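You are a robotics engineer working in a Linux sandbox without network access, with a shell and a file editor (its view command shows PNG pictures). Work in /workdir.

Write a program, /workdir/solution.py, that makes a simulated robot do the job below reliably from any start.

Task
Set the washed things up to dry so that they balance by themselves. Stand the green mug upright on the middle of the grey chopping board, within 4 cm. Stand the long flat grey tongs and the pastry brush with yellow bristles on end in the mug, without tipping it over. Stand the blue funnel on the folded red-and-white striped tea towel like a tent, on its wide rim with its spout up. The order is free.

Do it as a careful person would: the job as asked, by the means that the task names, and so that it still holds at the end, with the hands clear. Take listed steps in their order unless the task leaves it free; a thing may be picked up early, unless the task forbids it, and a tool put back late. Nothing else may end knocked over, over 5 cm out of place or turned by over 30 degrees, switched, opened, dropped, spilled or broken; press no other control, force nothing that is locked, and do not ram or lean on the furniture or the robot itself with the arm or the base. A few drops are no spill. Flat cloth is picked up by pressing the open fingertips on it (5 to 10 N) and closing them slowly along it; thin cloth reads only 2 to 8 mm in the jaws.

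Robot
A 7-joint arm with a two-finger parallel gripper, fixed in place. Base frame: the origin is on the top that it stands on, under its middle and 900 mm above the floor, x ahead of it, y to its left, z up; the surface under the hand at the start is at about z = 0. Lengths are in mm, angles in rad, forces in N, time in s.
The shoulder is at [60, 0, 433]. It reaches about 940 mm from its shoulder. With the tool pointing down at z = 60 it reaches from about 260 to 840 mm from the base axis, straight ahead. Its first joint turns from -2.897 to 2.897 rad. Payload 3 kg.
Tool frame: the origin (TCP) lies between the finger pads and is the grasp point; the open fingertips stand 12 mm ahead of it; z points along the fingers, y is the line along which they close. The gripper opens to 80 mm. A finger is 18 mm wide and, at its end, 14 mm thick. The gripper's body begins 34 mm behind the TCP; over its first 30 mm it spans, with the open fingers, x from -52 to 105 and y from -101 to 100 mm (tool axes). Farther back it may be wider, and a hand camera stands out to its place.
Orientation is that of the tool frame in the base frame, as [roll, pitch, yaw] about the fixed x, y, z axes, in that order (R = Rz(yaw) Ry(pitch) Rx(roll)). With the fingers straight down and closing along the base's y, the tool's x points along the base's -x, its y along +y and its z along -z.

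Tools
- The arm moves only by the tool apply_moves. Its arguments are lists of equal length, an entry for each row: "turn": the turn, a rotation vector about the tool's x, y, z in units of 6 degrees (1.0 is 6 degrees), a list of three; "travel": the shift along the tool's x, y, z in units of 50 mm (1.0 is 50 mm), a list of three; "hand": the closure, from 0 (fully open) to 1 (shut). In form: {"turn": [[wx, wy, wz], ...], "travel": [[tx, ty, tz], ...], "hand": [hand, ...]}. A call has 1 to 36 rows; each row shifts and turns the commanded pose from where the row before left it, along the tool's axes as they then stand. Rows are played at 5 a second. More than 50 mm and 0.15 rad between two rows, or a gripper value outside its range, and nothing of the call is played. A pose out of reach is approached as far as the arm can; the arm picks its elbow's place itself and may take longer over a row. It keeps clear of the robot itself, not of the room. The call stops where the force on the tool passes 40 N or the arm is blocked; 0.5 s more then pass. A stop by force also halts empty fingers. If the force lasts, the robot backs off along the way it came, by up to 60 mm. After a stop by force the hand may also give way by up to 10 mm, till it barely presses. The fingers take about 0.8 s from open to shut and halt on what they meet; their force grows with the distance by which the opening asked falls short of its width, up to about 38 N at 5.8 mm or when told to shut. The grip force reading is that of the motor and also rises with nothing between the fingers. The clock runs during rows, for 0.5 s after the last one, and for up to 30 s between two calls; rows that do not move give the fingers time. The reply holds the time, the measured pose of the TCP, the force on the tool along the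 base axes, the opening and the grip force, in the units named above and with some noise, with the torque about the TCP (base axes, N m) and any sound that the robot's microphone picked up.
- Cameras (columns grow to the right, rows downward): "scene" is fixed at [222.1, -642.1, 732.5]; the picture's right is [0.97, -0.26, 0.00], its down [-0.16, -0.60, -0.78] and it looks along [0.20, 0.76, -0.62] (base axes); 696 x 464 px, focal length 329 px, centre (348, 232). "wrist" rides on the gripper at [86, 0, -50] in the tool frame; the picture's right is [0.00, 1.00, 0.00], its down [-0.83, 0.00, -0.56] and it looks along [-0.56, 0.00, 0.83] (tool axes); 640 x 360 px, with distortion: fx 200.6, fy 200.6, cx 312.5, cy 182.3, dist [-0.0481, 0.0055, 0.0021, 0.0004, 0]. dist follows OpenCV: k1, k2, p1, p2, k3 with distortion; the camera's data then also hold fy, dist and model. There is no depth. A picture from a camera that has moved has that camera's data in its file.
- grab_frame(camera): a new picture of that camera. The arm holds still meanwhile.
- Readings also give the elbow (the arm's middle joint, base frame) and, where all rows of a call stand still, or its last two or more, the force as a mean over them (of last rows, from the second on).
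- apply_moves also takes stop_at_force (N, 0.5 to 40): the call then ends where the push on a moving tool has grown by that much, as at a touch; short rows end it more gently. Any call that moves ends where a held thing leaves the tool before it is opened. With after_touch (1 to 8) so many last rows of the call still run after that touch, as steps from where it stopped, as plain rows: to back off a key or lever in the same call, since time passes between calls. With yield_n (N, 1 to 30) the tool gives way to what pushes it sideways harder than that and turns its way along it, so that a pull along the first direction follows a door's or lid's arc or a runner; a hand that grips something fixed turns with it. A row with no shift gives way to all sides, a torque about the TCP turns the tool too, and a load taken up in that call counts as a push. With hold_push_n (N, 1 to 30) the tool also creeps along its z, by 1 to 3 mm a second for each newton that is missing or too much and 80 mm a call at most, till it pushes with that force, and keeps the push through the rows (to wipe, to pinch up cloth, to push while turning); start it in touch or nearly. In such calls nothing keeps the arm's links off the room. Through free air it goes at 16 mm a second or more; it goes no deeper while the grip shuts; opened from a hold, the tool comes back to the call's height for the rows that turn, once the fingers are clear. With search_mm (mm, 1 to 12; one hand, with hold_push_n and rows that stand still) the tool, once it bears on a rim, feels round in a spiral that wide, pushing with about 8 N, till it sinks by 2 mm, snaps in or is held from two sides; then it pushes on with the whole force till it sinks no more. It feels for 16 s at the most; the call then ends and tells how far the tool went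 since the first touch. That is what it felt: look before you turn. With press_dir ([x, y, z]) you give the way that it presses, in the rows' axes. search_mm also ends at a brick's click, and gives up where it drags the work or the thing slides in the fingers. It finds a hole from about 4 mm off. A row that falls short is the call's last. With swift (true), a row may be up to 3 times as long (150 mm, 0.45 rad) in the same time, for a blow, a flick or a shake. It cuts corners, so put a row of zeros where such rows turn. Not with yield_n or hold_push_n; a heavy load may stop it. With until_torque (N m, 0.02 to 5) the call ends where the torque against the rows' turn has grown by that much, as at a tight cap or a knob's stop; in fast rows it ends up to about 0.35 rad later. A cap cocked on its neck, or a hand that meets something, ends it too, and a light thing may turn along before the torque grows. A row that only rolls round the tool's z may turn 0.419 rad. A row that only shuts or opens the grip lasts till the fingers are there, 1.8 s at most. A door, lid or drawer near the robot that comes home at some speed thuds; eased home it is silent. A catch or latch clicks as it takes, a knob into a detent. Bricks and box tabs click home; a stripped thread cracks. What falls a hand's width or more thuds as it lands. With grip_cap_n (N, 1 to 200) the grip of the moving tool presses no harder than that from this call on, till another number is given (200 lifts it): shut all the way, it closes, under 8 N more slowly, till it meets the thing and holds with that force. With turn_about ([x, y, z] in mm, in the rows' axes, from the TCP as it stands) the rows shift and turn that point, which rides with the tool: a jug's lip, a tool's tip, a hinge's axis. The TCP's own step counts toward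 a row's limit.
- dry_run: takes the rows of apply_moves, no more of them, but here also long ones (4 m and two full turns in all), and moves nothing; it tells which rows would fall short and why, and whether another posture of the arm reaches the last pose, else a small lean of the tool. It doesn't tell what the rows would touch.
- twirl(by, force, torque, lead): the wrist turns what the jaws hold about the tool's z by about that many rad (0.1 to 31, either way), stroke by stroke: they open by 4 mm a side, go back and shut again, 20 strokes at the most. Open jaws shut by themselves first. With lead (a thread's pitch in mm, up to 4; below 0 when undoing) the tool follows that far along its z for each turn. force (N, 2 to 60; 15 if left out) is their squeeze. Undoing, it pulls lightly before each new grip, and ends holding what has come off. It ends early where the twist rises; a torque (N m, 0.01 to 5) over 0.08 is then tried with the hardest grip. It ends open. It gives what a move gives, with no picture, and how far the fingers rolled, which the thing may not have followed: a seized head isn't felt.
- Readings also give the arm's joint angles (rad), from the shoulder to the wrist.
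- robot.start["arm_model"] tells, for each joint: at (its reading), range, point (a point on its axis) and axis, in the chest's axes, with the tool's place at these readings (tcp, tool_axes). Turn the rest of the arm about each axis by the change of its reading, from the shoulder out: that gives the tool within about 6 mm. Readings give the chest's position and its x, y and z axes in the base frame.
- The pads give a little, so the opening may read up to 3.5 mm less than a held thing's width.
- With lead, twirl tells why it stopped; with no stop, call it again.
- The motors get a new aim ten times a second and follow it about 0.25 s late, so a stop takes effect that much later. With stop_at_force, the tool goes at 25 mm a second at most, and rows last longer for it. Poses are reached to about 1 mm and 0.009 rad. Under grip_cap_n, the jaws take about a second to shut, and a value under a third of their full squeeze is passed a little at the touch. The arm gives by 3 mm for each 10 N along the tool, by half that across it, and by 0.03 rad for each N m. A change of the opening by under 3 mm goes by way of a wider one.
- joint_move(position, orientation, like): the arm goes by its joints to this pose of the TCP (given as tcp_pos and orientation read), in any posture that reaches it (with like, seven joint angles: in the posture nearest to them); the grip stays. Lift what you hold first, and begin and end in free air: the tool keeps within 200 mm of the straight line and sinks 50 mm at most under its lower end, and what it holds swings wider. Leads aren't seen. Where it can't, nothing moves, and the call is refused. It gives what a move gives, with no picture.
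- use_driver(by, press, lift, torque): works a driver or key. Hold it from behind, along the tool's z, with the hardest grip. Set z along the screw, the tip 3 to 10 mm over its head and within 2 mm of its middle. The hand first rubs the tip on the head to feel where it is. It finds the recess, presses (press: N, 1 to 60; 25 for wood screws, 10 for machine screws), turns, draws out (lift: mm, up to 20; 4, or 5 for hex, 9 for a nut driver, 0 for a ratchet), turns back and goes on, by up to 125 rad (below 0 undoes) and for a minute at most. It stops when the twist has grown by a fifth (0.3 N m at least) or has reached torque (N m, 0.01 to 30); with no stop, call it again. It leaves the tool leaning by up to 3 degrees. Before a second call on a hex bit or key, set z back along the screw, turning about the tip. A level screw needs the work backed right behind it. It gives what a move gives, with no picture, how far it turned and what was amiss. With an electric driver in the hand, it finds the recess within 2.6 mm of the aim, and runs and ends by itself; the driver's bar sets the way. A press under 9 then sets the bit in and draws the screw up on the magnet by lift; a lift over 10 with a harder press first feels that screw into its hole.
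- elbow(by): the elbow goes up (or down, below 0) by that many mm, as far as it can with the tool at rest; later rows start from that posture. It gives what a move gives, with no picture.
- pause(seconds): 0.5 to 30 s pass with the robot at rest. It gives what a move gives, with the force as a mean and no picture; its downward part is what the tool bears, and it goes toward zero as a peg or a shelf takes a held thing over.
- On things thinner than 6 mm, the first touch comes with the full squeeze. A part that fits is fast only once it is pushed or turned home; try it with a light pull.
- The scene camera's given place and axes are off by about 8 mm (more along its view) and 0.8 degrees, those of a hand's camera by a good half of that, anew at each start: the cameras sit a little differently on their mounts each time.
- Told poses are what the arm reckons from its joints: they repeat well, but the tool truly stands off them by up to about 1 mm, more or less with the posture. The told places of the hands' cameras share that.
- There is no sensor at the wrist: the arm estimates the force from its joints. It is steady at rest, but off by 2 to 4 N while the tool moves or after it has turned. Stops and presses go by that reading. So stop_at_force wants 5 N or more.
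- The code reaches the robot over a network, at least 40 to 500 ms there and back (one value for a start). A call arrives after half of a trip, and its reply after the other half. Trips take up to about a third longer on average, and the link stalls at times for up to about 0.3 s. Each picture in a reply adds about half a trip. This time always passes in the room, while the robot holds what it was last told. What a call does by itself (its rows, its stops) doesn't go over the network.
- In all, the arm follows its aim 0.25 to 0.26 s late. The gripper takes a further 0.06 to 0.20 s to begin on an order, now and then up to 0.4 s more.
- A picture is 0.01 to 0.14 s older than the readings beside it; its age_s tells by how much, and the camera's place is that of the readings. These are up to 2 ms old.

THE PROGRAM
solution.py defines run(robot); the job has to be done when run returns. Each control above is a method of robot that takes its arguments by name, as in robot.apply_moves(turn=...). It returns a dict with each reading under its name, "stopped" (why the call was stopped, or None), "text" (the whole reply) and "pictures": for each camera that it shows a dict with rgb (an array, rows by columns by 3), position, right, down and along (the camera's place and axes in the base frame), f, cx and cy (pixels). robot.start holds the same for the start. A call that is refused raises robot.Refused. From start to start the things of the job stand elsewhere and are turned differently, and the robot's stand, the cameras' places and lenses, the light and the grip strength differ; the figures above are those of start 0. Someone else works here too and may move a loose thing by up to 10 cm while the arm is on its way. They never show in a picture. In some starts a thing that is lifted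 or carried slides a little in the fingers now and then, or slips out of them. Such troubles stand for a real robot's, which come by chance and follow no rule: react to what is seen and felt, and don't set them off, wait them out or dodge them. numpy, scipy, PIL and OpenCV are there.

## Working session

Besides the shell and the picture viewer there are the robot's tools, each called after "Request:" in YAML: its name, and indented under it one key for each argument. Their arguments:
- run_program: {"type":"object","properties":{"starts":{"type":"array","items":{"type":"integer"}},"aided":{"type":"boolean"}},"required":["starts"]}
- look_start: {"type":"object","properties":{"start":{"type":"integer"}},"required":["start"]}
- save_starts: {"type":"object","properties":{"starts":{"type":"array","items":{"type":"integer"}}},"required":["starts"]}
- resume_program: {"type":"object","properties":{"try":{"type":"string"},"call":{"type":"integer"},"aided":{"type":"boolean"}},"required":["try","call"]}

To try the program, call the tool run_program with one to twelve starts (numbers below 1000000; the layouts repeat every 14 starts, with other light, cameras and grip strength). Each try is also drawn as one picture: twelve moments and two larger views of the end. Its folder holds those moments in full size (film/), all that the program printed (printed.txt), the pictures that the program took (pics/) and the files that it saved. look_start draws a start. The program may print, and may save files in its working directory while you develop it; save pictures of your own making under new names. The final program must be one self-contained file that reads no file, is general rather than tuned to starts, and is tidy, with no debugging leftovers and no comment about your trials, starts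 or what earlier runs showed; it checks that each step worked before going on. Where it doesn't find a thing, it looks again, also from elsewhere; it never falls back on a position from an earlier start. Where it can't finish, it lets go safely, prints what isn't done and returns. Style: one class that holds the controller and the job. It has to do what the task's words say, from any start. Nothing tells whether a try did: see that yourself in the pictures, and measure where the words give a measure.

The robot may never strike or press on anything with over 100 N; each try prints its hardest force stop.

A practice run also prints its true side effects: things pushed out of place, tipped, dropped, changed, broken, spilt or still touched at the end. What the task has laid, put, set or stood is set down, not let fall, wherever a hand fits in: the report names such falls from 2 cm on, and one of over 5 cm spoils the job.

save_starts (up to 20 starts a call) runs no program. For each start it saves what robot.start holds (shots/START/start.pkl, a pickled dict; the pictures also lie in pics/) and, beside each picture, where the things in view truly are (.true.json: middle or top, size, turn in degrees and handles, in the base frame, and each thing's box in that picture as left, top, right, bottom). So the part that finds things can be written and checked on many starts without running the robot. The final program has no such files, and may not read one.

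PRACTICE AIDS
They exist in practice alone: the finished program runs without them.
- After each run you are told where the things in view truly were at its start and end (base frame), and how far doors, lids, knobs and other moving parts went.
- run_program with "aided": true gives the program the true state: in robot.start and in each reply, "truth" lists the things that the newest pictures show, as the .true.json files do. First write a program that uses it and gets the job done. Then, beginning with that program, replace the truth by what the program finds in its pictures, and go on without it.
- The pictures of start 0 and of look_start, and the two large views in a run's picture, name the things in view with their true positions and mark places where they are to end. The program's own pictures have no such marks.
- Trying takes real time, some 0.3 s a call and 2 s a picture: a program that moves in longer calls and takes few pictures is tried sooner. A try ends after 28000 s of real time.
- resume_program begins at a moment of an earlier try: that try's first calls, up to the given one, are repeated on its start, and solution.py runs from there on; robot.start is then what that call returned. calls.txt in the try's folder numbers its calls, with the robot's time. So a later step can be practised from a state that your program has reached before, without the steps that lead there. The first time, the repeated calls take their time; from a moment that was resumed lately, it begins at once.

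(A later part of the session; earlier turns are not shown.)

```bash
cd /workdir && cat src/a_head.py src/c_pictures.py src/c_find.py
```

```text
"""Set the washed things up to dry: funnel on the towel, mug on the board, tongs and brush in the mug.

Lengths are in mm, angles in rad, and poses are 4 x 4 matrices (or stacks of them) in the base frame.
"""
from contextlib import suppress
from itertools import combinations, product
from types import SimpleNamespace

import cv2
import numpy as np
from numpy.linalg import inv, norm
from scipy.optimize import least_squares
from scipy.spatial import cKDTree
from scipy.spatial.transform import Rotation, Slerp

X, Y, Z = np.eye(3)
TURN = 2 * np.pi
RODS = ("tongs", "brush")
BASES = {"funnel": "towel", "mug": "board", "tongs": "mug", "brush": "mug"}  # what goes where, in this order
MOST_TRIES = 20
MATS = {"board": (135, 100, 8), "towel": (74, 77, 16)}  # half length, half width, height
MUG_RADIUS, MUG_BORE, MUG_HEIGHT, MUG_FLOOR = 38.5, 34.5, 95, 7
MIDDLE = {"mug": 9 * X, "funnel": 0 * X}  # what is set on the middle of the mat; the mug's handle is at +x
HALF_LENGTH = {"tongs": 152, "brush": 111}
HOLDS = {"tongs": (-5, -20, 10, -40, 30, -75, 65, -115, 110), "brush": (30, 15, -5)}  # the point of balance first
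OPENING = {"mug": 38, "funnel": 46, "tongs": 54, "brush": 48}
HELD_GAP = {"mug": (2, 16), "funnel": (8, 23), "tongs": (5, 28), "brush": (3, 20)}
TELLTALES = {"pale": "pale streak", "dark": "dark streak"}  # what a colour is searched by
LEAST_QUALITY = {"board": 0.45, "towel": 0.35, "funnel": 0.35, "mug": 0.38, "brush": 0.42, "tongs": 0.45}

# The hand as boxes in the tool frame: body (two), rear mount, camera, its stalk, flange and wrist.
HAND_BOXES = np.array([
    [[-21, -102, -55], [21, 102, -34]], [[-31, -104, -105], [31, 104, -55]],
    [[-53, -55, -90], [-30, 55, -37]], [[72, -18, -82], [112, 18, -40]],
    [[30, -9, -103], [80, 9, -62]], [[-50, -92, -165], [50, 92, -100]],
    [[-56, -56, -290], [56, 56, -165]]], float)
BASE_PLATE = np.array([[-192, -128, 68], [154, 212, 105]], float)


def pose(position=(0, 0, 0), rotation=np.eye(3)):
    position, rotation = np.asarray(position, float), np.asarray(rotation, float)
    result = np.zeros(np.broadcast_shapes(position.shape[:-1], rotation.shape[:-2]) + (4, 4))
    result[..., :3, :3], result[..., :3, 3], result[..., 3, 3] = rotation, position, 1
    return result


def turned(axis, angle=1.0):
    return pose(rotation=Rotation.from_rotvec(np.asarray(angle)[..., None] * axis).as_matrix())


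def nudged(poses, shift, turn):
    """Poses shifted, and turned about their own origins, along the base axes."""
    return pose(poses[..., :3, 3] + shift, (turned(turn) @ poses)[..., :3, :3])


def placed(poses, points):
    return points @ np.swapaxes(poses[..., :3, :3], -1, -2) + poses[..., None, :3, 3]


def apart(first, second):
    """The distance and the angle between poses."""
    trace = (first[..., :3, :3] * second[..., :3, :3]).sum((-1, -2))
    return norm(first[..., :3, 3] - second[..., :3, 3], axis=-1), np.arccos(np.clip((trace - 1) / 2, -1, 1))


def heading(angle):
    return np.stack([np.cos(angle), np.sin(angle), np.zeros_like(angle)], -1)


def bearing(vector):
    return np.arctan2(vector[..., 1], vector[..., 0])


def on_end(rod):
    return abs(rod[2, 0]) > 0.5


def wrapped(angle):
    return (angle + np.pi) % TURN - np.pi


def around(count):
    return np.arange(count) * TURN / count


def swing(source, target):
    """The shortest turn that takes one unit vector to another."""
    axis = np.cross(source, target)
    sine = norm(axis, axis=-1)
    return turned(axis, np.arctan2(sine, (source * target).sum(-1)) / np.maximum(sine, 1e-9))


def downward(side, tilt=0.0):
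    """The tool pointing down, its camera toward the bearing `side`, its fingers tilted toward that side."""
    return turned(Z, side) @ turned(X, np.pi) @ turned(Y, tilt)


def ramp(value, low, high):
    return np.clip((value - low) / (high - low), 0, 1).astype(np.float32)


def disc(radius):
    return cv2.getStructuringElement(cv2.MORPH_ELLIPSE, (2 * int(radius) + 1,) * 2)


def sampled(image, pixels):
    """The image's values at a grid of pixel positions, and zero outside it."""
    return cv2.remap(image, np.asarray(pixels, np.float32), None, cv2.INTER_LINEAR)


def closed(image, size):
    return cv2.morphologyEx(image, cv2.MORPH_CLOSE, np.ones((size, size), np.uint8))


class DryingJob:
    """The controller and the job. A step that doesn't work raises RuntimeError and is tried anew."""

    def __init__(self, robot):
        self.robot = robot
        self.troubles = (RuntimeError, ValueError, robot.Refused)
        self.tries = dict.fromkeys(BASES, 0)
        self.random = np.random.default_rng(0)
        start, arm = robot.start, robot.start["arm_model"]
        chest = pose(start["chest position"], Rotation.from_matrix(np.transpose(start["chest axes"])).as_matrix())
        self.arm = SimpleNamespace(
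            zero=np.array(arm["at"]), limits=np.array(arm["range"]), points=placed(chest, np.array(arm["point"])),
            axes=np.array(arm["axis"]) @ chest[:3, :3].T,
            tool=chest @ pose(arm["tcp"], Rotation.from_matrix(np.transpose(arm["tool_axes"])).as_matrix()))
        self.pivot = self.arm.points[0] * [1, 1, 0]
        self.shapes = self.make_shapes()
        self.stand = self.make_stand()
        self.clutter = np.zeros((0, 3))
        self.counter = None
        self.on_counter = None
        self.mount_error = np.eye(4)
        self.things = {}
        self.doubtful = set(self.shapes)
        self.disputed = []
        self.sightings = []
        self.held = None
        self.awkward = []
        self.opening = 80.0
        self.read(start)

    # ------------------------------------------------------------------ shapes

    @staticmethod
    def make_shape(lofts, rests):
        """A shape from lofts (a colour and a series of rings) and the turns in which it can rest."""
        pieces, cores = [], {}
        for colour, rings in lofts:
            for first, last in zip(rings, rings[1:]):
                points = np.linspace(first, last, int(norm(last - first, axis=1).max() / 9) + 2)
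                pieces.append((colour, points.reshape(-1, 3)))
                cores.setdefault(colour, []).extend((0.6 * points + 0.4 * points.mean(1, keepdims=True)).reshape(-1, 3))
        cloud = np.vstack([points for _, points in pieces])
        return SimpleNamespace(
            pieces=pieces, cloud=cloud, sparse=cloud[::len(cloud) // 60 | 1],
            cores={colour: np.array(points[::len(cloud) // 30 | 1]) for colour, points in cores.items()},
            rests=np.array([pose(-Z * placed(rest, cloud)[:, 2].min()) @ rest for rest in rests]))

    def make_shapes(self):
        """The forms that each thing can have. Rods lie along x, with the paddles or the bristles at +x."""
        def circles(*levels):
            return [heading(around(24)) * radius + Z * height for height, radius in levels]

        def bar(*stations):
            return [np.array([[x, -half, low], [x, half, low], [x, half, high], [x, -half, high]], float)
                    for x, half, low, high in stations]

        def mat(name, colour, corner):
            length, width, height = MATS[name]
            angles = around(24) + TURN / 48
            outline = heading(angles) * corner + np.sign(heading(angles)) * [length - corner, width - corner, 0]
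            return self.make_shape([(colour, [outline, outline + Z * height])], [np.eye(4)])

        def open_tongs(spread, rest):
            outer = shut + spread * (137 + along)
            legs = [("dark", bar(*zip(along, across, side * (outer - leg), side * outer))) for side in (1, -1)]
            return self.make_shape([*legs, hinge_tab], [rest])

        level, on_side = np.eye(4), turned(Y, np.pi / 2)
        along, across, shut, leg = np.array([(-142, 8.6, 7.5, 5.5), (0, 7.9, 7.3, 5.5), (70, 7.5, 5.5, 4),
                                             (100, 12.8, 4, 3), (144, 11.5, 3, 3), (152, 4, 3, 3)]).T
        hinge_tab = ("dark", bar((-152, 3.5, -3, 3), (-142, 3.5, -3, 3)))
        handle = [np.array([[38 + out * np.cos(angle), y, 54 + (out - 3) * np.sin(angle)]
                            for out, y in ((31, -6), (31, 6), (37.5, 6), (37.5, -6))])
                  for angle in np.linspace(-np.pi / 2, np.pi / 2, 7)]
        mug = [("green", handle), ("green", circles((0, MUG_RADIUS - 3), (MUG_HEIGHT, MUG_RADIUS))),
               ("mouth", circles((MUG_HEIGHT, MUG_BORE), (MUG_HEIGHT, MUG_RADIUS)))]
        funnel = [("blue", circles((0, 57.5), (5, 57), (68, 8.3), (125, 5.7))),
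                  ("blue", bar((55, 12, 0, 3), (71, 11, 0, 3), (77, 5, 0, 3)))]
        brush = [("pale", bar((-111, 2, -2, 2), (-104, 7.6, -2.5, 2.5), (10, 5.4, -2.5, 2.5), (56, 7.2, -2.5, 2.5))),
                 ("yellow", bar((56, 16.5, -6, 6), (100, 16.5, -4, 4), (111, 7, -3, 3)))]
        return {
            "board": [mat("board", "slate", 18)],
            "towel": [mat("towel", "striped", 6)],
            "mug": [self.make_shape(mug, [level, on_side @ turned(Z, 1.1), on_side @ turned(Z, -1.1)])],
            "funnel": [self.make_shape(funnel, [level] + [turned(Y, 1.97) @ turned(Z, a) for a in (1, -1, np.pi)])],
            "tongs": [self.make_shape([("dark", bar(*zip(along, across, -shut, shut))), hinge_tab], [level]),
                      open_tongs(0.035, turned(Y, -0.025)), open_tongs(0.072, turned(X, np.pi / 2))],
            "brush": [self.make_shape(brush, [turned(Y, -0.022)])]}

    def make_stand(self):
        """Points on the robot's base plate and column."""
        plate = np.array(list(product(*[np.linspace(*span, n) for span, n in zip(BASE_PLATE.T, (18, 18, 2))])))
        column = [self.pivot + 85 * heading(around(24)) + Z * height for height in range(120, 520, 25)]
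        return np.vstack([plate] + column)

    # ------------------------------------------------------------------ pictures

    def look(self, camera="wrist"):
        """A new view: where it was taken, and what each pixel may show."""
        picture = self.robot.grab_frame(camera=camera)["pictures"][camera]
        lens = np.array([[picture["f"], 0, picture["cx"]], [0, picture.get("fy", picture["f"]), picture["cy"]], Z])
        rgb = cv2.undistort(picture["rgb"].astype(np.float32) / 255, lens, np.array(picture.get("dist", np.zeros(5))))
        axes = Rotation.from_matrix(np.column_stack([picture[axis] for axis in ("right", "down", "along")]))
        view = SimpleNamespace(lens=lens, camera=pose(picture["position"], axes.as_matrix()), fixed=camera == "scene",
                               shade=np.log(rgb.mean(2) + 0.05), colours=self.classify(rgb))
        fingers = self.box_corners(self.finger_boxes(self.gap)).reshape(2, 16, 3)
        if self.held and self.held.name == "brush":  # its head may lie in front of all but the fingertips
            fingers = fingers[:, :8]
        hand = self.box_corners(HAND_BOXES if view.fixed else HAND_BOXES[:1])
        view.screens = [*placed(self.tool, fingers), *placed(self.tool, hand),
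                        self.stand[self.stand[:, 2] < 110], self.stand[self.stand[:, 2] > 110]]
        return view

    @staticmethod
    def classify(rgb):
        """How well each pixel fits each colour, judged against the wood of the counter near it."""
        rgb = cv2.GaussianBlur(rgb, (0, 0), 0.6)
        hue, saturation, value = cv2.split(cv2.cvtColor(rgb, cv2.COLOR_RGB2HSV))
        hue, chroma = (hue + 60) % 360 - 60, saturation * value
        gold = (rgb[..., 1] - rgb[..., 2]) / (value + 0.02)
        warm = ramp(hue, 12, 17) * ramp(hue, 66, 61) * ramp(chroma, 0.08, 0.3) ** 2

        def on_wood(channel):
            total, weight = (cv2.blur(cv2.blur(layer, (91, 91)), (91, 91)) + 0.25 * layer.mean() + 1e-6
                             for layer in (warm * channel, warm))
            return total / weight

        tint, strength, light = hue - np.clip(on_wood(hue), 21, 28), chroma / on_wood(chroma), value / on_wood(value)
        blue = ramp(hue, 185, 205) * ramp(hue, 280, 260) * ramp(saturation, 0.2, 0.35) * ramp(light, 0.1, 0.2)
        green = (ramp(hue - 20 * ramp(light, 0.6, 0.9), 40, 50) * ramp(hue, 170, 150) * ramp(saturation, 0.18, 0.35))
        red = ramp(tint, -9, -15) * ramp(hue, -30, -15) * ramp(saturation, 0.35, 0.5) * ramp(light, 0.35, 0.5)
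        yellow = ramp(tint, 4, 9) * ramp(hue, 70, 62) * ramp(gold / on_wood(gold), 1.05, 1.35) * (1 - green)
        plain = (1 - blue) * (1 - green) * (1 - red) * (1 - yellow)
        grey = plain * np.maximum(ramp(strength, 0.7, 0.35), ramp(light, 0.55, 0.35))
        wood = plain * (1 - grey) * ramp(hue, 10, 15) * ramp(hue, 66, 61)
        slate = ramp(saturation, 0.28, 0.16) * ramp(light, 0.25, 0.4) * ramp(light, 0.99, 0.92)
        dark = grey * ramp(light, 0.99, 0.9)
        streak = ramp((chroma + 0.04) / (closed(chroma, 25) + 0.04), 0.65, 0.4).clip(0.3)
        return {"blue": blue, "green": green, "yellow": closed(yellow, 5), "wood": wood, "pale": grey, "dark": dark,
                "pale streak": grey * np.maximum(streak, ramp(value / (0.01 - closed(-value, 15)), 1.1, 1.3)),
                "dark streak": dark * np.maximum(streak, ramp(value / closed(value, 19), 0.92, 0.75)),
                "mouth": (1 - green) * ramp(saturation, 0.45, 0.3),
                "slate": (1 - wood) * ramp(cv2.blur(slate, (15, 15)), 0.05, 0.2),
                "striped": (1 - wood) * (1 - yellow) * ramp(cv2.blur(red, (25, 25)), 0.05, 0.15)}

    def pixels(self, view, points):
        """Where points show in a view; those behind the camera are put far outside it."""
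        matrix = view.lens @ inv(view.camera if view.fixed else view.camera @ self.mount_error)[:3]
        scaled, depth = np.split(points @ matrix[:, :3].T + matrix[:, 3], [2], axis=-1)
        return np.where(depth > 15, scaled / np.maximum(depth, 15), -3e4).astype(np.float32)

    @staticmethod
    def on_level(cameras, rays, heights):
        """Where rays, given in the cameras' frames, reach these heights."""
        directions = (cameras[..., :3, :3] @ rays[..., None])[..., 0]
        return cameras[..., :3, 3] + directions * ((heights - cameras[..., 2, 3]) / directions[..., 2])[..., None]

    def silhouette(self, view, solids, grow=0):
        """The pixels that convex solids, each given by its points, cover in a view."""
        mask = np.zeros(view.shade.shape, np.uint8)
        for points in solids:
            pixels = self.pixels(view, points)
            pixels = pixels[pixels[:, 0] > -2e4]
            if len(pixels) > 2:
                cv2.fillConvexPoly(mask, cv2.convexHull(pixels).round().astype(np.int32), 1)
        return cv2.dilate(mask, disc(grow)).astype(np.float32)

    def solids(self, *names):
        return [placed(self.things[name].pose, points)
                for name in names if name in self.things for _, points in self.things[name].shape.pieces]

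    def unscreened(self, view, *names, grow=5):
        """The pixels that neither the robot nor the named things cover."""
        return 1 - self.silhouette(view, view.screens + self.solids(*names), grow)
< truncated lines 289-326 >
....array(rays)
            error = least_squares(mismatch, error, loss="cauchy", f_scale=0.5 + levels).x
            self.mount_error = mounted(error)

    @staticmethod
    def counter_grid(cell):
        xs, ys = np.meshgrid(np.arange(-100, 1100, cell), np.arange(-800, 900, cell))
        return np.dstack([xs, ys, 0.0 * xs])

    # ------------------------------------------------------------------ finding things

    def fused(self, views, colour, points):
        """How much of a colour the views show at each of a grid of points, and how many views show it."""
        layers = sum(sampled(np.dstack([view.colours[colour] * view.clear, view.clear]), self.pixels(view, points))
                     for view in views)
        return layers[..., 0], layers[..., 1]

    def covering(self, views, shape, poses, telltales):
        """For each colour of a shape and each pose, the share of that part which the views show in its colour."""
        sums = [np.sum(self.fused(views, telltales.get(colour, colour), placed(poses, core)), axis=2) / len(core)
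                for colour, core in shape.cores.items()]
        return np.array([shown / np.maximum(seen + 0.3, 2) for shown, seen in sums])

    def best_covering(self, views, shape, poses, count, spacing):
        """A few of the poses, well apart, in which the shape covers most of its own colours."""
        scores = np.hstack([(self.covering(views, shape, part, TELLTALES) + 0.1).prod(0)
                            for part in np.array_split(poses, len(poses) // 4000 + 1)])
        poses, chosen = poses[np.argsort(scores)[::-1]], []
        while len(poses) and len(chosen) < count:
            chosen.append(poses[0])
            poses = poses[apart(poses, poses[0])[0] > spacing]
        return chosen

    def resting_guesses(self, views, shape, area, count):
        """Random poses in an area of the counter, most of them where the views show the shape's main colour."""
        colour, core = next(iter(shape.cores.items()))
        anchors = placed(shape.rests, core).mean(1)
        grid = self.counter_grid(5)
        shown, seen = self.fused(views, TELLTALES.get(colour, colour), grid + Z * anchors[0, 2])
        weights = ((shown / np.maximum(seen + 0.3, 2)) ** 4 * area).ravel().astype(float) + 1e-9
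        spots = self.random.choice(grid.reshape(-1, 3), count, p=weights / weights.sum())
        rests = self.random.choice(pose(anchors * [-1, -1, 0]) @ shape.rests, count)
        return pose(spots) @ turned(Z, self.random.uniform(0, TURN, count)) @ rests

    def leaning_guesses(self, name, count):
        """Random poses of a rod that stands in the mug."""
        radii = (MUG_BORE - 4) * self.random.random((2, count, 1)) ** 0.3
        foot, rim = self.things["mug"].pose[:3, 3] + heading(self.random.uniform(0, TURN, (2, count))) * radii
        rise = rim - foot + Z * (MUG_HEIGHT - MUG_FLOOR)
        rise /= norm(rise, axis=1, keepdims=True)
        rolls = turned(X, self.random.uniform(0, TURN, count))
        return pose(foot + Z * MUG_FLOOR + rise * HALF_LENGTH[name]) @ swing(X, rise) @ rolls

    def rim(self, view, solid):
        """Points along a convex solid's outline in a view, each followed by the way outward in the picture."""
        solid = solid[self.pixels(view, solid)[:, 0] > -2e4]
        if len(solid) < 3:
            return np.zeros((0, 5))
        corners = cv2.convexHull(self.pixels(view, solid), returnPoints=False)[:, 0]
        ring = solid[[*corners, corners[0]]]
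        edges = np.diff(self.pixels(view, ring), axis=0)
        lengths = np.r_[0, np.cumsum(norm(edges, axis=1))]
        marks = np.arange(0.5, lengths[-1], 3)
        edges = edges[np.searchsorted(lengths, marks) - 1]
        return np.column_stack([*(np.interp(marks, lengths, values) for values in ring.T),
                                edges[:, ::-1] * [1, -1] / norm(edges, axis=1, keepdims=True)])

    def outlines(self, views, shape, where):
        """For each view and colour: the shape's points on its outline, and a short step outward at each."""
        parts = []
        for view in views:
            clear = view.clear
            for colour in reversed(shape.cores):
                solids = [placed(where, points) for own, points in shape.pieces if own == colour]
                points, normals = np.hsplit(np.vstack([self.rim(view, solid) for solid in solids]), [3])
                if not len(points):
                    continue
                pixels, covered = self.pixels(view, points[None]), self.silhouette(view, solids)
                shown = (sampled(clear, pixels - 2 * normals) - sampled(covered, pixels + 2 * normals))[0] > 0.6
                steps = normals * np.maximum(1.5, 200 / norm(points - view.camera[:3, 3], axis=1, keepdims=True))
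                clear = clear - covered
                if shown.any():
                    parts.append((view, colour, placed(inv(where), points[shown]), steps[shown]))
        return parts

    def agreement(self, outlines, poses):
        """For each pose and each point of the outlines, how clearly the thing's edge shows there (0 to 1)."""
        scores = [np.zeros((len(poses), 15))]
        for view, colour, points, steps in outlines:
            pixels, score = self.pixels(view, placed(poses, points)), 0
            shaded = 0.8 * (colour in (*TELLTALES, "yellow", "mouth"))
            mirroring = 0.8 * bool(self.held and colour in TELLTALES)  # close up, a rod takes on any colour
            for sides in ((-1, 1), (-1.7, 2.7)):
                (inner, outer), shades = ([sampled(layer, pixels + side * steps) for side in sides]
                                          for layer in (view.colours[colour], view.shade))
                contrast = shaded * ramp(abs(shades[0] - shades[1]), 0.04, 0.25)
                score += np.maximum(inner * (1 - outer), np.maximum(inner, mirroring) * contrast) / 2
            scores.append(score)
        return np.hstack(scores)

    def jiggled(self, where, frame, spread):
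        """The pose itself, and poses a little or a good deal off it along and about the frame's axes."""
        steps = self.random.normal(size=(120, 6)) * spread * 20 ** -self.random.random((120, 1))
        steps *= self.random.random(steps.shape) < np.linspace(0, 1, len(steps))[:, None] ** 0.5
        return frame @ pose(steps[:, :3]) @ turned(steps[:, 3:]) @ inv(frame) @ where

    def nearby(self, name, shape, where):
        """Poses near this one in which a thing can be held, lean or rest, and what speaks against each."""
        if self.held and self.held.name == name:
            axis = self.held.grip[:3, 0 if name in RODS else 2]
            frame = self.tool @ turned(Y, np.arctan2(axis[0], axis[2]))
            slide = 25 * (name != "tongs")  # the tongs look the same wherever along them they are held
            poses = self.jiggled(where, frame, [5, 3, slide, 0.04, 0.3, 0.05 * (name == "mug")])
            if name not in RODS:
                poses = poses @ self.jiggled(np.eye(4), np.eye(4), [0, 0, 0, 0, 0, 0.2])
            distance, angle = apart(poses, self.tool @ self.held.grip)
            return poses, distance / 500 + angle / 5
        if name in RODS and on_end(where) and "mug" in self.things:
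            frame = where @ pose(X * np.sign(where[2, 0]) * self.random.uniform(-HALF_LENGTH[name], 50))
            floor = self.things["mug"].pose[:3, 3] + Z * MUG_FLOOR
            poses = self.jiggled(where, frame, [0, 10, 10, 0.3, 0.1, 0.1])
            poses[:, 2, 3] -= placed(poses, shape.sparse)[..., 2].min(1) - floor[2]
            points = placed(poses, shape.sparse) - floor
            widest = (norm(points[..., :2], axis=2) * (points[..., 2] < MUG_HEIGHT - MUG_FLOOR)).max(1)
            return poses, np.maximum(0, widest - MUG_BORE - 1) / 50 + poses[:, 2, 3] / 400
        frame = pose(where[:3, 3]) @ turned(Z, bearing(where[:3, 0]))
        poses = self.jiggled(where, frame, [25, 15, 0, 0, 0.05 * (name in RODS), 0.12])
        if name in MATS:
            return poses, np.zeros(len(poses))
        points = placed(poses, shape.sparse)
        poses[:, 2, 3] -= (points[..., 2] - self.ground(0.9 * points + 0.1 * poses[:, None, :3, 3])).min(1)
        return poses, poses[:, 2, 3] / 120 * (name in RODS)

    def fit(self, views, name, shape, where, rounds, leash=np.inf):
        """The thing, moved from a guess (by `leash` at most) until its outline lies best on the edges in the views."""
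        outlines, tether = self.outlines(views, shape, where), placed(where, shape.sparse)
        for _ in range(rounds):
            for _ in range(2):
                poses, costs = self.nearby(name, shape, where)
                costs += np.maximum(0, norm(placed(poses, shape.sparse) - tether, axis=2).max(1) - leash)
                where = poses[np.argmax(self.agreement(outlines, poses).mean(1) - costs)]
            outlines = self.outlines(views, shape, where)
        scores = self.agreement(outlines, where[None])[0]
        return SimpleNamespace(pose=where, shape=shape, quality=scores.mean(), length=len(scores))

    def credibility(self, views, rod):
        """Zero for a fit that lacks one of the rod's colours or lies among other things, and else up to one."""
        points = placed(rod.pose, rod.shape.sparse) * [1, 1, 0]
        in_the_open = (self.counter.query(points)[0] < 35) | (self.ground(points) > 0) | on_end(rod.pose)
        colours = self.covering(views, rod.shape, rod.pose[None], {})
        return ramp(colours.min(), 0.08, 0.22) * ramp(in_the_open.mean(), 0.4, 0.7)

    def ranked(self, views, name, guesses, rounds):
        """Fits from pairs of a shape and a pose, with the one that explains most of the edges first."""
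        fits = [self.fit(views, name, *guess, rounds) for guess in guesses]
        for fit in fits:
            if name in RODS:
                fit.quality *= self.credibility(views, fit)
            elif name == "mug" and name in self.things:  # from afar, a handle in front looks like one behind
                fit.quality -= 0.02 * apart(fit.pose, self.things[name].pose)[1]
        par = 0.6 * max(fit.quality for fit in fits)
        return sorted(fits, key=lambda fit: fit.length * (par - fit.quality))

    def lookalikes(self, name, thing):
        """The forms and poses of a thing that look much like this one."""
        where = thing.pose
        if name not in RODS:
            return list(product(self.shapes[name], where @ turned(Z, around(4 if name in MATS else 48))))
        if on_end(where):
            return list(product(self.shapes[name], where @ turned(X, around(4) / 2)))
        return [(shape, pose(where[:3, 3]) @ turn @ shape.rests[0]) for shape, turn in
                product(self.shapes[name], turned(Z, bearing(where[:3, 0]) + around(2)))]

    def screen(self, views, name):
        """Mark in each view the pixels in which this thing can show."""
        others = {"brush"} if name == "tongs" else set()
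        if self.held:
            others |= {self.held.name, "mug"}
        for view in views:
            view.clear = self.unscreened(view, *others - {name}, grow=3)

    def search(self, views, name, centre=None, radius=280):
        """The best fit of a thing near a given point, or else anywhere in reach."""
        self.screen(views, name)
        grid = self.counter_grid(5)
        area = cv2.dilate(self.on_counter, disc(4)) * (norm(grid - self.pivot, axis=2) < 980)
        if centre is not None:
            area *= norm((grid - centre)[..., :2], axis=2) < radius
        guesses = [(self.things[name].shape, self.things[name].pose)] if name in self.things else []
        for shape in self.shapes[name]:
            poses = self.resting_guesses(views, shape, area, 30000 if name in RODS else 8000)
            poses[:, 2, 3] += self.ground(poses[:, :3, 3]) * (name not in MATS)
            guesses += [(shape, where) for where in self.best_covering(views, shape, poses, 5, 70)]
            if name in RODS and "mug" in self.things and self.things["mug"].pose[2, 2] > 0.9:
                poses = self.leaning_guesses(name, 20000)
                guesses += [(shape, where) for where in self.best_covering(views, shape, poses, 4, 12)]
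        finalists = []
        for fit in self.ranked(views, name, guesses, 5)[:2]:
            twin = self.ranked(views, name, self.lookalikes(name, fit), 0 if name in ("mug", "funnel") else 5)[0]
            finalists += [(fit.shape, fit.pose), (twin.shape, twin.pose)]
        return self.ranked(views, name, finalists, 8)[0]

    def refit(self, view, name):
        """A thing as a new view shows it, and whether it has clearly left the pose that it was thought to have."""
        self.screen([view], name)
        thing = self.things[name]
        near = self.fit([view], name, thing.shape, thing.pose, 6, leash=12 if name == "tongs" else 6)
        slides = pose(np.outer((0, -70, 70) if name in RODS and not self.held else 0, X))
        starts = near.pose @ (turned(Z, around(2)) if name == "mug" else slides)
        far = max((self.fit([view], name, thing.shape, start, 10) for start in starts),
                  key=lambda fit: fit.length * (fit.quality - 0.6 * near.quality))
        return (far, True) if far.quality > near.quality + 0.08 else (near, False)

    def map_counter(self, views):
        """Note where the counter is bare, and how far it reaches."""
        self.screen(views, None)
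        grid = self.counter_grid(5)
        shown, seen = self.fused(views, "wood", grid)
        bare = cv2.morphologyEx((shown > 0.6 * seen + 0.25).astype(np.uint8), cv2.MORPH_OPEN, disc(2))
        if not bare.any():
            raise RuntimeError("the counter doesn't show in the pictures")
        patches = cv2.findContours(closed(bare, 11), cv2.RETR_EXTERNAL, cv2.CHAIN_APPROX_SIMPLE)[0]
        self.on_counter = cv2.fillConvexPoly(0 * bare, cv2.convexHull(max(patches, key=cv2.contourArea)), 1)
        self.counter = cKDTree(grid[bare * self.on_counter > 0])

    def map_clutter(self, views):
        """Note the space that other things may fill: no view shows the wood or a known thing through it."""
        top = self.counter_grid(5)[cv2.erode(self.on_counter, disc(5)) > 0]
        for view in views:
            view.clear = self.unscreened(view, "mug", "funnel")
            other = (view.colours["wood"] < 0.3) * self.silhouette(view, [top]) * self.unscreened(view, *self.things)
            view.colours["other"] = closed(cv2.morphologyEx(other, cv2.MORPH_OPEN, disc(2)), 9)
        grid, layers, borne = self.counter_grid(15), [], True
        for height in range(30, 260, 20):
            shown, seen = self.fused(views, "other", grid + Z * height)
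            filled = (shown > 0.5) & (shown > 0.7 * seen) & borne & (norm(grid - self.pivot, axis=2) > 220)
            layers.append(grid[filled] + Z * height)
            borne = filled | (height < 70)
        self.clutter = np.vstack(layers)
```

```bash
cd /workdir && sed -n 75,125p src/c_pictures.py; cat src/c_see.py
```

```text
                for name in names if name in self.things for _, points in self.things[name].shape.pieces]

    def unscreened(self, view, *names, grow=5):
        """The pixels that neither the robot nor the named things cover."""
        return 1 - self.silhouette(view, view.screens + self.solids(*names), grow)

    def calibrate(self, views):
        """Find how the camera sits on its mount: the wood's grain must lie alike in all views."""
        def mounted(error):
            lens = np.eye(4)
            lens[:2, :3] += np.array([[error[6], 0, error[7]], [0, error[6], error[8]]]) / 1000
            return pose(error[:3]) @ turned(error[3:6] / 500) @ lens

        def grain(view):
            pixels = self.pixels(view, grid)
            wood = cv2.erode(sampled(view.colours["wood"] * self.unscreened(view, grow=20), pixels).round(), disc(3))
            shade = sampled(view.shade, pixels) * wood
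            fine, coarse = (cv2.GaussianBlur(shade, (0, 0), size) / (cv2.GaussianBlur(wood, (0, 0), size) + 1e-6)
                            for size in (1, 5))
            detail = (fine - coarse) * wood
            detail /= np.sqrt(cv2.GaussianBlur(detail ** 2, (0, 0), 12)) + 1e-3
            return np.clip(128 + 40 * detail, 0, 255).astype(np.uint8), cv2.erode(wood, disc(9)).astype(np.uint8)

        def mismatch(error):
            spots = self.on_level(cameras @ mounted(error), rays, 0)
            return np.r_[(spots[:, 0] - spots[:, 1])[:, :2].ravel(), 0.1 * error]

        grid, error = self.counter_grid(2), np.zeros(9)
        for levels in (2, 1, 0):
            cameras, rays = [], []
            for pair in combinations([(view.camera, *grain(view)) for view in views], 2):
                places, images, masks = map(np.array, zip(*pair))
                marks = cv2.goodFeaturesToTrack(images[0], 60, 0.05, 12, mask=masks.min(0), blockSize=15)
                if marks is None:
                    continue
                twins, found, misfit = cv2.calcOpticalFlowPyrLK(*images, marks, None, winSize=(31, 31), maxLevel=levels)
                for cells in np.hstack([marks, twins])[(found[:, 0] > 0) & (misfit[:, 0] < 22)]:
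                    spots = grid[0, 0] + 2 * np.pad(cells, ((0, 0), (0, 1)))
                    cameras.append(places)
                    rays.append(placed(inv(places @ self.mount_error), spots[:, None])[:, 0])
            if len(rays) < 40:  # too little grain shows to improve on what is known
                return
            cameras, rays = np.array(cameras), np.array(rays)
            error = least_squares(mismatch, error, loss="cauchy", f_scale=0.5 + levels).x
            self.mount_error = mounted(error)

    @staticmethod
    def counter_grid(cell):
        xs, ys = np.meshgrid(np.arange(-100, 1100, cell), np.arange(-800, 900, cell))
        return np.dstack([xs, ys, 0.0 * xs])

    # ------------------------------------------------------------------ looking round

    def viewpoint(self, angle, radius, height, tilt, wrist=0.0):
        return pose(self.pivot + heading(angle) * radius + Z * height) @ downward(angle + np.pi - wrist, tilt)

    def viewpoints(self, point):
        """Three poses from which the hand's camera sees a point: from the right, the middle and the left."""
        offset = point - self.pivot
        reach = norm(offset[:2])
        radius = np.clip(reach, 400, 590)
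        places = [(-140, radius), (0, radius - 130 if radius > 500 else radius + 90), (140, radius)]
        return [self.viewpoint(bearing(offset) + side / out, out, 370,
                               np.clip(0.5 - np.arctan2(reach - out, 400), 0, 0.45)) for side, out in places]

    def look_from(self, tools):
        """Views from these poses, beginning at the nearer end, with the hand open."""
        self.opening, views = 80.0, []
        for tool in tools if apart(tools[0], self.tool)[0] < apart(tools[-1], self.tool)[0] else tools[::-1]:
            try:
                self.go(tool)
            except self.troubles as trouble:
                print(f"Looking from where the arm got to: {trouble}.")
            views.append(self.look())
        return views

    def find(self, views, name, centre=None):
        """Note where the views show a thing. Returns whether they do."""
        thing = self.search(views, name, centre)
        if thing.quality < LEAST_QUALITY[name]:
            return False
        self.things[name] = thing
        self.doubtful.discard(name)
        return True

    def survey(self):
        """Look over the counter for the things in doubt, from further places as long as one is missing."""
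        self.play([pose(Z * max(0, 370 - self.tool[2, 3])) @ self.tool])
        views, mapped = [], self.on_counter is not None
        for angles, radius, tilt in (((-0.65, 0.15, 0.95), 480, 0.45), ((-0.6, -0.1, 0.4, 0.9), 600, 0.25),
                                     ((-1.0, -0.2, 0.6, 1.4), 420, 0.55)):
            views += self.look_from([self.viewpoint(angle, radius, 380, tilt) for angle in angles])
            if self.on_counter is None:
                views += self.look_from([self.viewpoint(0.45, 520, 300, 0.35, wrist=-1.5)])
                views += self.look_from([self.viewpoint(0.45, 520, 215, 0.3, wrist=-2.9)])
            if not mapped:
                self.calibrate(views)
                self.map_counter(views)
            for name in self.shapes:
                if name in self.doubtful:
                    self.find(views, name)
            if not self.doubtful:
                break
        for name in self.doubtful:
            print(f"The {name} can't be found.")
            self.things.pop(name, None)
        self.doubtful.clear()
        if not mapped:
            self.map_clutter(views)

    def inspect(self, name):
        """Look at the place of a thing in doubt, and at the others in doubt there; if need be, everywhere."""
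        if name in self.things:
            centre = self.things[name].pose[:3, 3]
            views = self.look_from(self.viewpoints(centre))
            names = [other for other in self.shapes if other in self.doubtful & set(self.things)
                     and norm((self.things[other].pose[:3, 3] - centre)[:2]) < 150]
            if all([self.find(views, other, centre) for other in names]):
                return
        self.survey()

    def confirm(self, view, name):
        """Check that a view bears out where a thing lies; for a thing to be gripped, put small errors right.

        Less will do where an inspection has found the thing again at a place that was disputed before.
        """
        thing = self.things[name]
        seen, _ = self.refit(view, name)
        distance, angle = apart(seen.pose, thing.pose)
        if seen.length < 40:  # it is out of this camera's sight
            return
        if seen.quality < LEAST_QUALITY[name] or distance > 20:
            upheld = any(apart(thing.pose, where)[0] < 12 for where in self.disputed)
            self.disputed.append(thing.pose)
            if not upheld or seen.quality < 0.6 * LEAST_QUALITY[name]:
                raise RuntimeError(f"the {name} may have been moved")
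        elif name not in MATS:
            thing.pose = nudged(thing.pose, (seen.pose - thing.pose)[:3, 3] * [1, 1, 0],
                                Z * bearing(seen.pose[:3, :3] @ thing.pose[0, :3]))
            if angle > 1:
                raise RuntimeError(f"the {name} faces another way than it seemed to")

    def mug_has_stayed(self):
        """False if the fixed camera, from which the arm may hide it, shows the mug off its first sighting."""
        views, mug = [self.look("scene")], self.things["mug"]
        seen = self.search(views, "mug", mug.pose[:3, 3], radius=130)
        if seen.quality < LEAST_QUALITY["mug"] + 0.15:
            return True
        self.sightings.append(seen.pose)
        return self.fit(views, "mug", mug.shape, self.sightings[0], 5, leash=12).quality > seen.quality - 0.25

    def check_grip(self):
        """Look whether the held thing has slid or turned in the fingers, and note how. Returns the view."""
        view, name = self.look(), self.held.name
        seen, moved = self.refit(view, name)
        if moved and seen.quality > LEAST_QUALITY[name] + 0.1:
            self.things[name].pose, self.held.grip = seen.pose, inv(self.tool) @ seen.pose
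        return view
```

```bash
cd /workdir && cat src/d_job.py
```

```text
    # ------------------------------------------------------------------ planning

    @staticmethod
    def mug_grasps():
        """By the wall; where that is out of reach, by the handle, or by the wall with a slant that tips the mug."""
        def wall(angle, depth):
            return turned(Z, angle) @ pose([(MUG_RADIUS + MUG_BORE) / 2 - 0.5, 0, MUG_HEIGHT - depth])

        for angle, side in product([*around(18)[2:8], *-around(18)[2:8]], (np.pi / 2, -np.pi / 2)):
            for tilt in (0, 0.2, -0.2, 0.35, -0.35, 0.5, -0.5, 0.62, -0.62, 0.78, -0.78):
                depth = min(23, 34 * np.cos(tilt) - 21 * abs(np.sin(tilt)) - 6)
                yield wall(angle, depth) @ downward(side, tilt), 5 * tilt ** 2 - 0.1 * np.cos(angle)
        for side, tilt in ((0, -0.7), (np.pi, 0.7)):
            yield pose([63, 0, 76]) @ downward(side, tilt), 10
        for angle, side, slant in product(around(18)[2:17], (1, -1), (0.35, 0.5, 0.65)):
            yield wall(angle, 17) @ turned(Y, slant) @ downward(side * np.pi / 2), 12 + 5 * slant

    @staticmethod
    def funnel_grasps():
        """By the spout."""
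        for side, tilt in product(around(18), (0, 0.25, -0.25, 0.5, -0.5, 1.25, -1.25, 1.4, -1.4)):
            yield pose(Z * 98) @ downward(side, tilt), 2 * tilt ** 2

    def rod_grasps(self, name):
        """From above, and as near to the point of balance as the arm's reach allows."""
        thing = self.things[name]
        up = thing.pose[2, :3]
        roll = turned(X, np.round(np.arctan2(-up[1], up[2]) / (np.pi / 2)) * np.pi / 2)
        cloud = placed(inv(roll), thing.shape.cloud)
        underside = cloud[abs(cloud[:, 0]) < 30, 2].min() - 2
        for place, side, tilt in product(HOLDS[name], (0, np.pi), (-0.2, 0, 0.18, 0.35, 0.5)):
            height = underside + 12 * np.cos(tilt) + 9 * abs(np.sin(tilt))
            yield roll @ pose([place, 0, height]) @ downward(side, tilt), ((place - HOLDS[name][0]) / 35) ** 2

    def grasps(self, name):
        """Ways to hold a thing: the tool's poses in the thing's frame, and what speaks against each."""
        ways = self.rod_grasps(name) if name in RODS else self.mug_grasps() if name == "mug" else self.funnel_grasps()
        return map(np.array, zip(*ways))

    def leanings(self, name):
        """Poses of a rod in the mug that keep clear of the wall and of the other rod, with costs.

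        The narrow end goes down: tongs on their paddles could spring open across the rim.
        """
        mug, half, cloud = self.things["mug"].pose, HALF_LENGTH[name], self.shapes[name][0].cloud
        floor, others = mug[:3, 3] + Z * MUG_FLOOR, self.rods_in_mug()
        crowd = cKDTree(np.vstack([self.cloud(rod) for rod in others])) if others else None
        weights = 20 * mug[:3, 0] + sum((self.things[rod].pose[:3, 3] - floor) * [1, 1, 0] for rod in others)
        lanes = np.vstack([heading(around(16)) * radius for radius in (16, 20, 24)]) if others else np.zeros((1, 3))
        poses, costs = [], []
        for side, lean, roll in product(around(24), (0.1, 0.2, 0.3) if others else (0.4,), around(4)):
            turn = turned(Z, side) @ turned(Y, lean - np.pi / 2) @ turned(X, roll)
            foot = placed(turn, cloud[cloud[:, 0] < 95 - half])
            places = floor + lanes + (half - 45) * turn[:3, 0] * [1, 1, 0] - Z * foot[:, 2].min()
            points = foot + places[:, None]
            room = MUG_BORE - norm((points - floor)[..., :2], axis=-1).max(1)
            if others:
                room = np.minimum(room, crowd.query(points)[0].min(1) - 1)
                room = np.minimum(room, crowd.query(points.reshape(len(lanes), -1, 4, 3).mean(2))[0].min(1) - 6)
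            best = room.argmax()
            poses.append(pose(places[best]) @ turn)
            costs.append(0.5 * max(0, 6 - room[best]) + 3 * (0.4 - lean) + heading(side) @ weights / 120)
        return np.array(poses), np.array(costs) - min(costs)

    def lay_bys(self, name):
        """Poses on the bare counter from which a rod is easily taken up again, with costs."""
        thing = self.things[name]
        along_x = turned(Z, -bearing(thing.pose[:3, 0])) @ pose(rotation=thing.pose[:3, :3])
        rest = pose(Z * thing.shape.rests[0][2, 3]) @ swing(along_x[:3, 0], X) @ along_x
        places = product(np.arange(-1.2, 1.5, 0.1), range(340, 620, 40), np.linspace(1.4, TURN - 1.4, 7))
        poses = np.array([pose(self.pivot + heading(angle) * radius) @ turned(Z, angle + np.pi + skew) @ rest
                          for angle, radius, skew in places])
        points = placed(poses, thing.shape.cloud[::5])
        rims = (points[:, :, None] * [1, 1, 0] + 30 * heading(around(6))).reshape(len(poses), -1, 3)
        bare = (self.counter.query(rims)[0].max(1) < 15) & (self.ground(rims).max(1) == 0)
        poses = poses[bare & (cKDTree(self.obstacles(name)).query(points)[0].min(1) > 45)]
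        distance, angle = apart(poses, thing.pose)
        order = np.argsort(distance / 300 + angle / 3)[:60]
        return poses[order], distance[order] / 300

    def goals(self, name):
        """The poses in which a thing may end, with costs."""
        if name in RODS:
            return self.leanings(name)
        middle = self.things[BASES[name]].pose[:3, 3] + Z * MATS[BASES[name]][2]
        yaws = bearing(self.things[name].pose[:3, 0]) + around(16)
        return pose(middle) @ turned(Z, yaws) @ pose(-MIDDLE[name]), np.zeros(16)

    def entry(self, name, goal):
        """The thing's pose from which it is lowered to the goal."""
        if name not in RODS or not on_end(goal):
            return pose(Z * 42) @ goal
        rise = goal[:3, 0] / goal[2, 0]
        return pose((rise - Z) * (90 if self.rods_in_mug() else 55) + Z * (MUG_HEIGHT - MUG_FLOOR + 32)) @ goal

    def approach(self, name, grasp):
        """The tool's poses on the way to a grasp: one to look from, one just clear of the thing."""
        near = grasp @ pose(-Z * (24 if name in RODS else 46))
        return pose(Z * (95 if name in RODS else 25)) @ near, near

    def way_out(self, name, tool, points):
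        """The roomiest path on which the open hand can draw back and up from a thing that it has set down."""
        if name not in RODS:
            return np.linspace(tool, pose(10 * Z - 55 * tool[:3, 2]) @ tool, 3)[1:]
        backs = [pose(way) @ tool for way in (30 * Z - 40 * tool[:3, 2], 60 * Z, -70 * tool[:3, 2])]
        paths = [np.vstack([np.linspace(tool, back, 3)[1:], pose(np.outer(range(30, 160, 30), Z)) @ back])
                 for back in backs]
        return max(paths, key=lambda path: min(25, self.hand_room(path, points, OPENING[name])))

    def plan(self, name, goals, goal_costs):
        """The best pair of a grip and a goal, by the arm's strain and the hand's room; None if there is none."""
        thing = self.things[name]
        sure, likely = self.obstacles(name, clutter_height=70), self.obstacles(name)
        tree = cKDTree(sure)

        def crowding(tools, joints):
            room = min(self.hand_room(tools, sure, OPENING[name]), self.arm_room(joints, tree))
            doubt = max(0, 1 - self.hand_room(tools, likely, OPENING[name]) / 25)
            return np.inf if room < 3 else 5 * max(0, 1 - room / 22) ** 2 + 1.5 * doubt

        if self.held:
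            grasps, costs, starts = inv(self.held.grip)[None], np.zeros(1), self.joints[None]
        else:
            grasps, costs = self.grasps(name)
            tools = thing.pose @ grasps
            starts, strain = self.postures(tools)
            hovers = np.array([self.approach(name, tool)[0] for tool in tools])
            costs = costs + strain + 0.5 * self.postures(hovers)[1] + np.where(tools[:, 2, 2] < -0.3, 0, np.inf)
            tips = placed(tools, self.box_corners(self.finger_boxes(OPENING[name])).reshape(-1, 3))
            costs[tips[..., 2].min(1) < -8] = np.inf
            for index in np.flatnonzero(np.isfinite(costs)):
                costs[index] += crowding([tools[index], *self.approach(name, tools[index])], starts[index])
        chosen = np.argsort(costs)[:min(60, np.isfinite(costs).sum())]
        pairs = np.array([(grasp, goal) for grasp, goal in product(chosen, range(len(goals)))
                          if goals[goal, 2] @ grasps[grasp, :, 2] < -0.15])
        if not len(pairs):
            return None
        pairs = pairs[np.argsort(costs[pairs[:, 0]] + goal_costs[pairs[:, 1]])[:4000]]
        tools = goals[pairs[:, 1]] @ grasps[pairs[:, 0]]
        ends, strain = self.postures(tools)
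        totals = (costs[pairs[:, 0]] + goal_costs[pairs[:, 1]] + strain + 2 * (1 + tools[:, 2, 2]) ** 2
                  + 0.25 * norm((ends - starts[pairs[:, 0]])[:, 4:], axis=1))
        if name in RODS and on_end(goals[0]):  # a rod that is let go must fall away from the hand
            leans = bearing(goals[:, :3, 0] * goals[:, 2:3, 0])[pairs[:, 1]]
            totals += 3 * (1 - np.cos(leans - bearing(tools[:, :3, 2])))
        best = SimpleNamespace(cost=np.inf)
        for index in np.argsort(totals)[:600]:
            if totals[index] >= best.cost:
                break
            grasp, goal, tool = grasps[pairs[index, 0]], goals[pairs[index, 1]], tools[index]
            over = self.entry(name, goal) @ grasp
            way_out = self.way_out(name, tool, sure)
            cost = totals[index] + crowding([*np.linspace(over, tool, 5), *way_out], ends[index])
            if cost < best.cost:
                cost += 0.5 * self.postures(np.array([over, way_out[1], way_out[-1]]))[1].max()
            if cost < best.cost:
                best = SimpleNamespace(cost=cost, grasp=grasp, goal=goal)
        return best if np.isfinite(best.cost) else None

    # ------------------------------------------------------------------ handling

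    def pick(self, name, grasp):
        """Take hold of a thing, checking on the way down that it still lies where it was seen."""
        thing = self.things[name]
        self.opening = OPENING[name]
        self.go(self.approach(name, thing.pose @ grasp)[0])
        self.confirm(self.look(), name)
        near = self.approach(name, thing.pose @ grasp)[1]
        try:
            if self.play([near], step=28):
                raise RuntimeError(f"the hand met something on its way to the {name}")
            self.confirm(self.look(), name)
            target = thing.pose @ grasp
            tips = placed(target, self.box_corners(self.finger_boxes(self.gap)).reshape(-1, 3))
            spare = (tips[:, 2] - self.ground(tips)).min()
            if name in RODS and spare < 6:
                target = pose(Z * (1.1 - spare)) @ target
            if not self.feel(pose(Z * 4) @ target):
                self.feel(target, step=1.5)
            if apart(self.tool, target)[0] < 6:
                self.set_opening(0)
            if not HELD_GAP[name][0] < self.gap < HELD_GAP[name][1]:
                self.awkward.append(target)
                raise RuntimeError(f"the fingers didn't get hold of the {name}")
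        except RuntimeError:
            self.set_opening(OPENING[name])
            self.play([near], step=15)
            raise
        grip = inv(grasp)
        grip[[0, 2], 3] = (inv(self.tool) @ thing.pose)[[0, 2], 3]
        if name == "mug":  # its wall turns to lie flat on the pads
            grip = turned(X, -np.arcsin(grip[1, 2])) @ grip
        thing.shape = self.shapes[name][0]
        self.held = SimpleNamespace(name=name, grip=grip, contents=self.rods_in_mug() if name == "mug" else [])

    def lift(self):
        """Raise the held thing, out from under the base plate; a mug that has slid too far is set down again."""
        def off_plate(points):
            return (points - np.clip(points, *BASE_PLATE)) * [1, 1, 0]

        shifts = np.outer(range(0, 160, 10), heading(bearing(off_plate(self.tool[:3, 3]))))
        clear = norm(off_plate(self.cloud(self.held.name) + shifts[:, None]), axis=2).min(1) > 12
        self.play(pose([Z * 35, Z * 50 + shifts[clear.argmax()]]) @ self.tool, step=12)
        self.check_grip()
        if self.held.name == "mug" and inv(self.held.grip)[2, 3] > MUG_HEIGHT + 3:
            self.set_down_here()
            raise RuntimeError("the mug slid in the fingers")

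    def put(self, name, base=None):
        """Carry the held thing to its base, or without one to the bare counter, and set it down by touch."""
        leeway = 35 if base == "mug" else 14
        for _ in range(4):
            plan = self.plan(name, *(self.goals(name) if base else self.lay_bys(name)))
            if plan is None:
                break
            self.go(self.entry(name, plan.goal) @ plan.grasp)
            view = self.check_grip()
            if base in MATS:
                self.confirm(view, base)
            elif base == "mug" and not self.mug_has_stayed():
                raise RuntimeError("the mug may have been moved")
            if apart(inv(self.held.grip), plan.grasp)[1] > 0.15:
                continue
            over, target = self.entry(name, plan.goal) @ inv(self.held.grip), plan.goal @ inv(self.held.grip)
            self.play([over], step=12)
            touched = self.feel(target, pose(-Z * leeway) @ target, step=4)
            self.check_grip()
            landed = touched and self.things[name].pose[2, 3] - plan.goal[2, 3] < leeway
            if landed and (base != "mug" or self.mug_has_stayed()):
                return self.release()
            self.awkward.append(target)
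            self.play([over], step=12)
        raise RuntimeError(f"the {name} couldn't be set down")

    def release(self):
        """Ease the load, open the fingers gently and draw the hand back."""
        name = self.held.name
        self.held = None
        self.play([pose(Z * 0.3) @ self.tool])
        self.set_opening(self.gap + 6)
        self.set_opening(OPENING[name])
        self.play(self.way_out(name, self.tool, self.obstacles(name)), step=16)

    def set_down_here(self):
        self.feel(pose(-Z * self.tool[2, 3]) @ self.tool)
        self.release()

    def let_go(self):
        """Set down whatever is held on the bare counter, or else right where it is."""
        if self.held:
            with suppress(*self.troubles):
                self.put(self.held.name)
        if self.held:
            with suppress(*self.troubles):
                self.set_down_here()

    def transfer(self, name):
        """Take a thing to its place; a rod that lies awkwardly is first laid where it is easier to take."""
        base, plan = BASES[name], self.plan(name, *self.goals(name))
        if name in RODS and (plan is None or plan.cost > 7):
            detour = self.plan(name, *self.lay_bys(name))
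            if detour and (plan is None or detour.cost + 4 < plan.cost):
                base, plan = None, detour
        if plan is None:
            self.tries[name] += MOST_TRIES // 5  # only a few more looks are worth while
            raise RuntimeError(f"there is no clear way to move the {name}")
        if base == "mug":
            self.sightings.clear()
            self.mug_has_stayed()
        self.pick(name, plan.grasp)
        self.lift()
        self.put(name, base)

    # ------------------------------------------------------------------ the job

    def stands_on_mat(self, name, tolerance):
        if not {name, BASES[name]} <= set(self.things):
            return False
        where = self.things[name].pose @ pose(MIDDLE[name])
        return where[2, 2] > 0.98 and norm((where - self.things[BASES[name]].pose)[:2, 3]) < tolerance

    def is_done(self, name):
        if name not in RODS:
            return self.stands_on_mat(name, 29 if name == "mug" and self.rods_in_mug() else 20)
        if not {name, "mug"} <= set(self.things) or (self.held and self.held.name == name):
            return False
        rod = inv(self.things["mug"].pose) @ self.things[name].pose
        foot = rod[:3, 3] - np.sign(rod[2, 0]) * HALF_LENGTH[name] * rod[:3, 0]
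        return on_end(self.things[name].pose) and norm(foot[:2]) < MUG_RADIUS + 8 and foot[2] < 45

    def rods_in_mug(self):
        return [rod for rod in RODS if self.is_done(rod)]

    def next_thing(self):
        """The first thing that isn't in its place, has a place to go to and is worth another try."""
        for name, base in BASES.items():
            ready = self.stands_on_mat("mug", 35) if name in RODS else base in self.things
            if ready and name in self.things and not self.is_done(name) and self.tries[name] < MOST_TRIES:
                return name
        return None

    def review(self, *names):
        """Look anew at these things; the mug and the rods in it go together."""
        self.doubtful.update(names)
        if self.doubtful & {"mug", *self.rods_in_mug()}:
            self.doubtful.update(["mug", *self.rods_in_mug()])
        for name in self.shapes:
            if name in self.doubtful:
                self.inspect(name)

    def attempt(self, name):
        """Try once to take a thing to its place, and look at what has come of it."""
        self.tries[name] += 1
        touched = [name, *(self.rods_in_mug() if name == "mug" else [])]
        try:
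            self.transfer(name)
        except self.troubles as trouble:
            print(f"Trying again: {trouble}.")
            self.let_go()
            touched.append(BASES[name])
        self.review(*touched)

    def run(self):
        try:
            self.survey()
            while self.next_thing():
                self.attempt(self.next_thing())
                if not self.next_thing():
                    self.review(*self.shapes)
        except self.troubles as trouble:
            print(f"Giving up: {trouble}.")
        left = [name for name in BASES if name in self.doubtful or not self.is_done(name)]
        print("Not done: " + ", ".join(left) if left else "Everything is set up to dry.")


def run(robot):
    DryingJob(robot).run()
```

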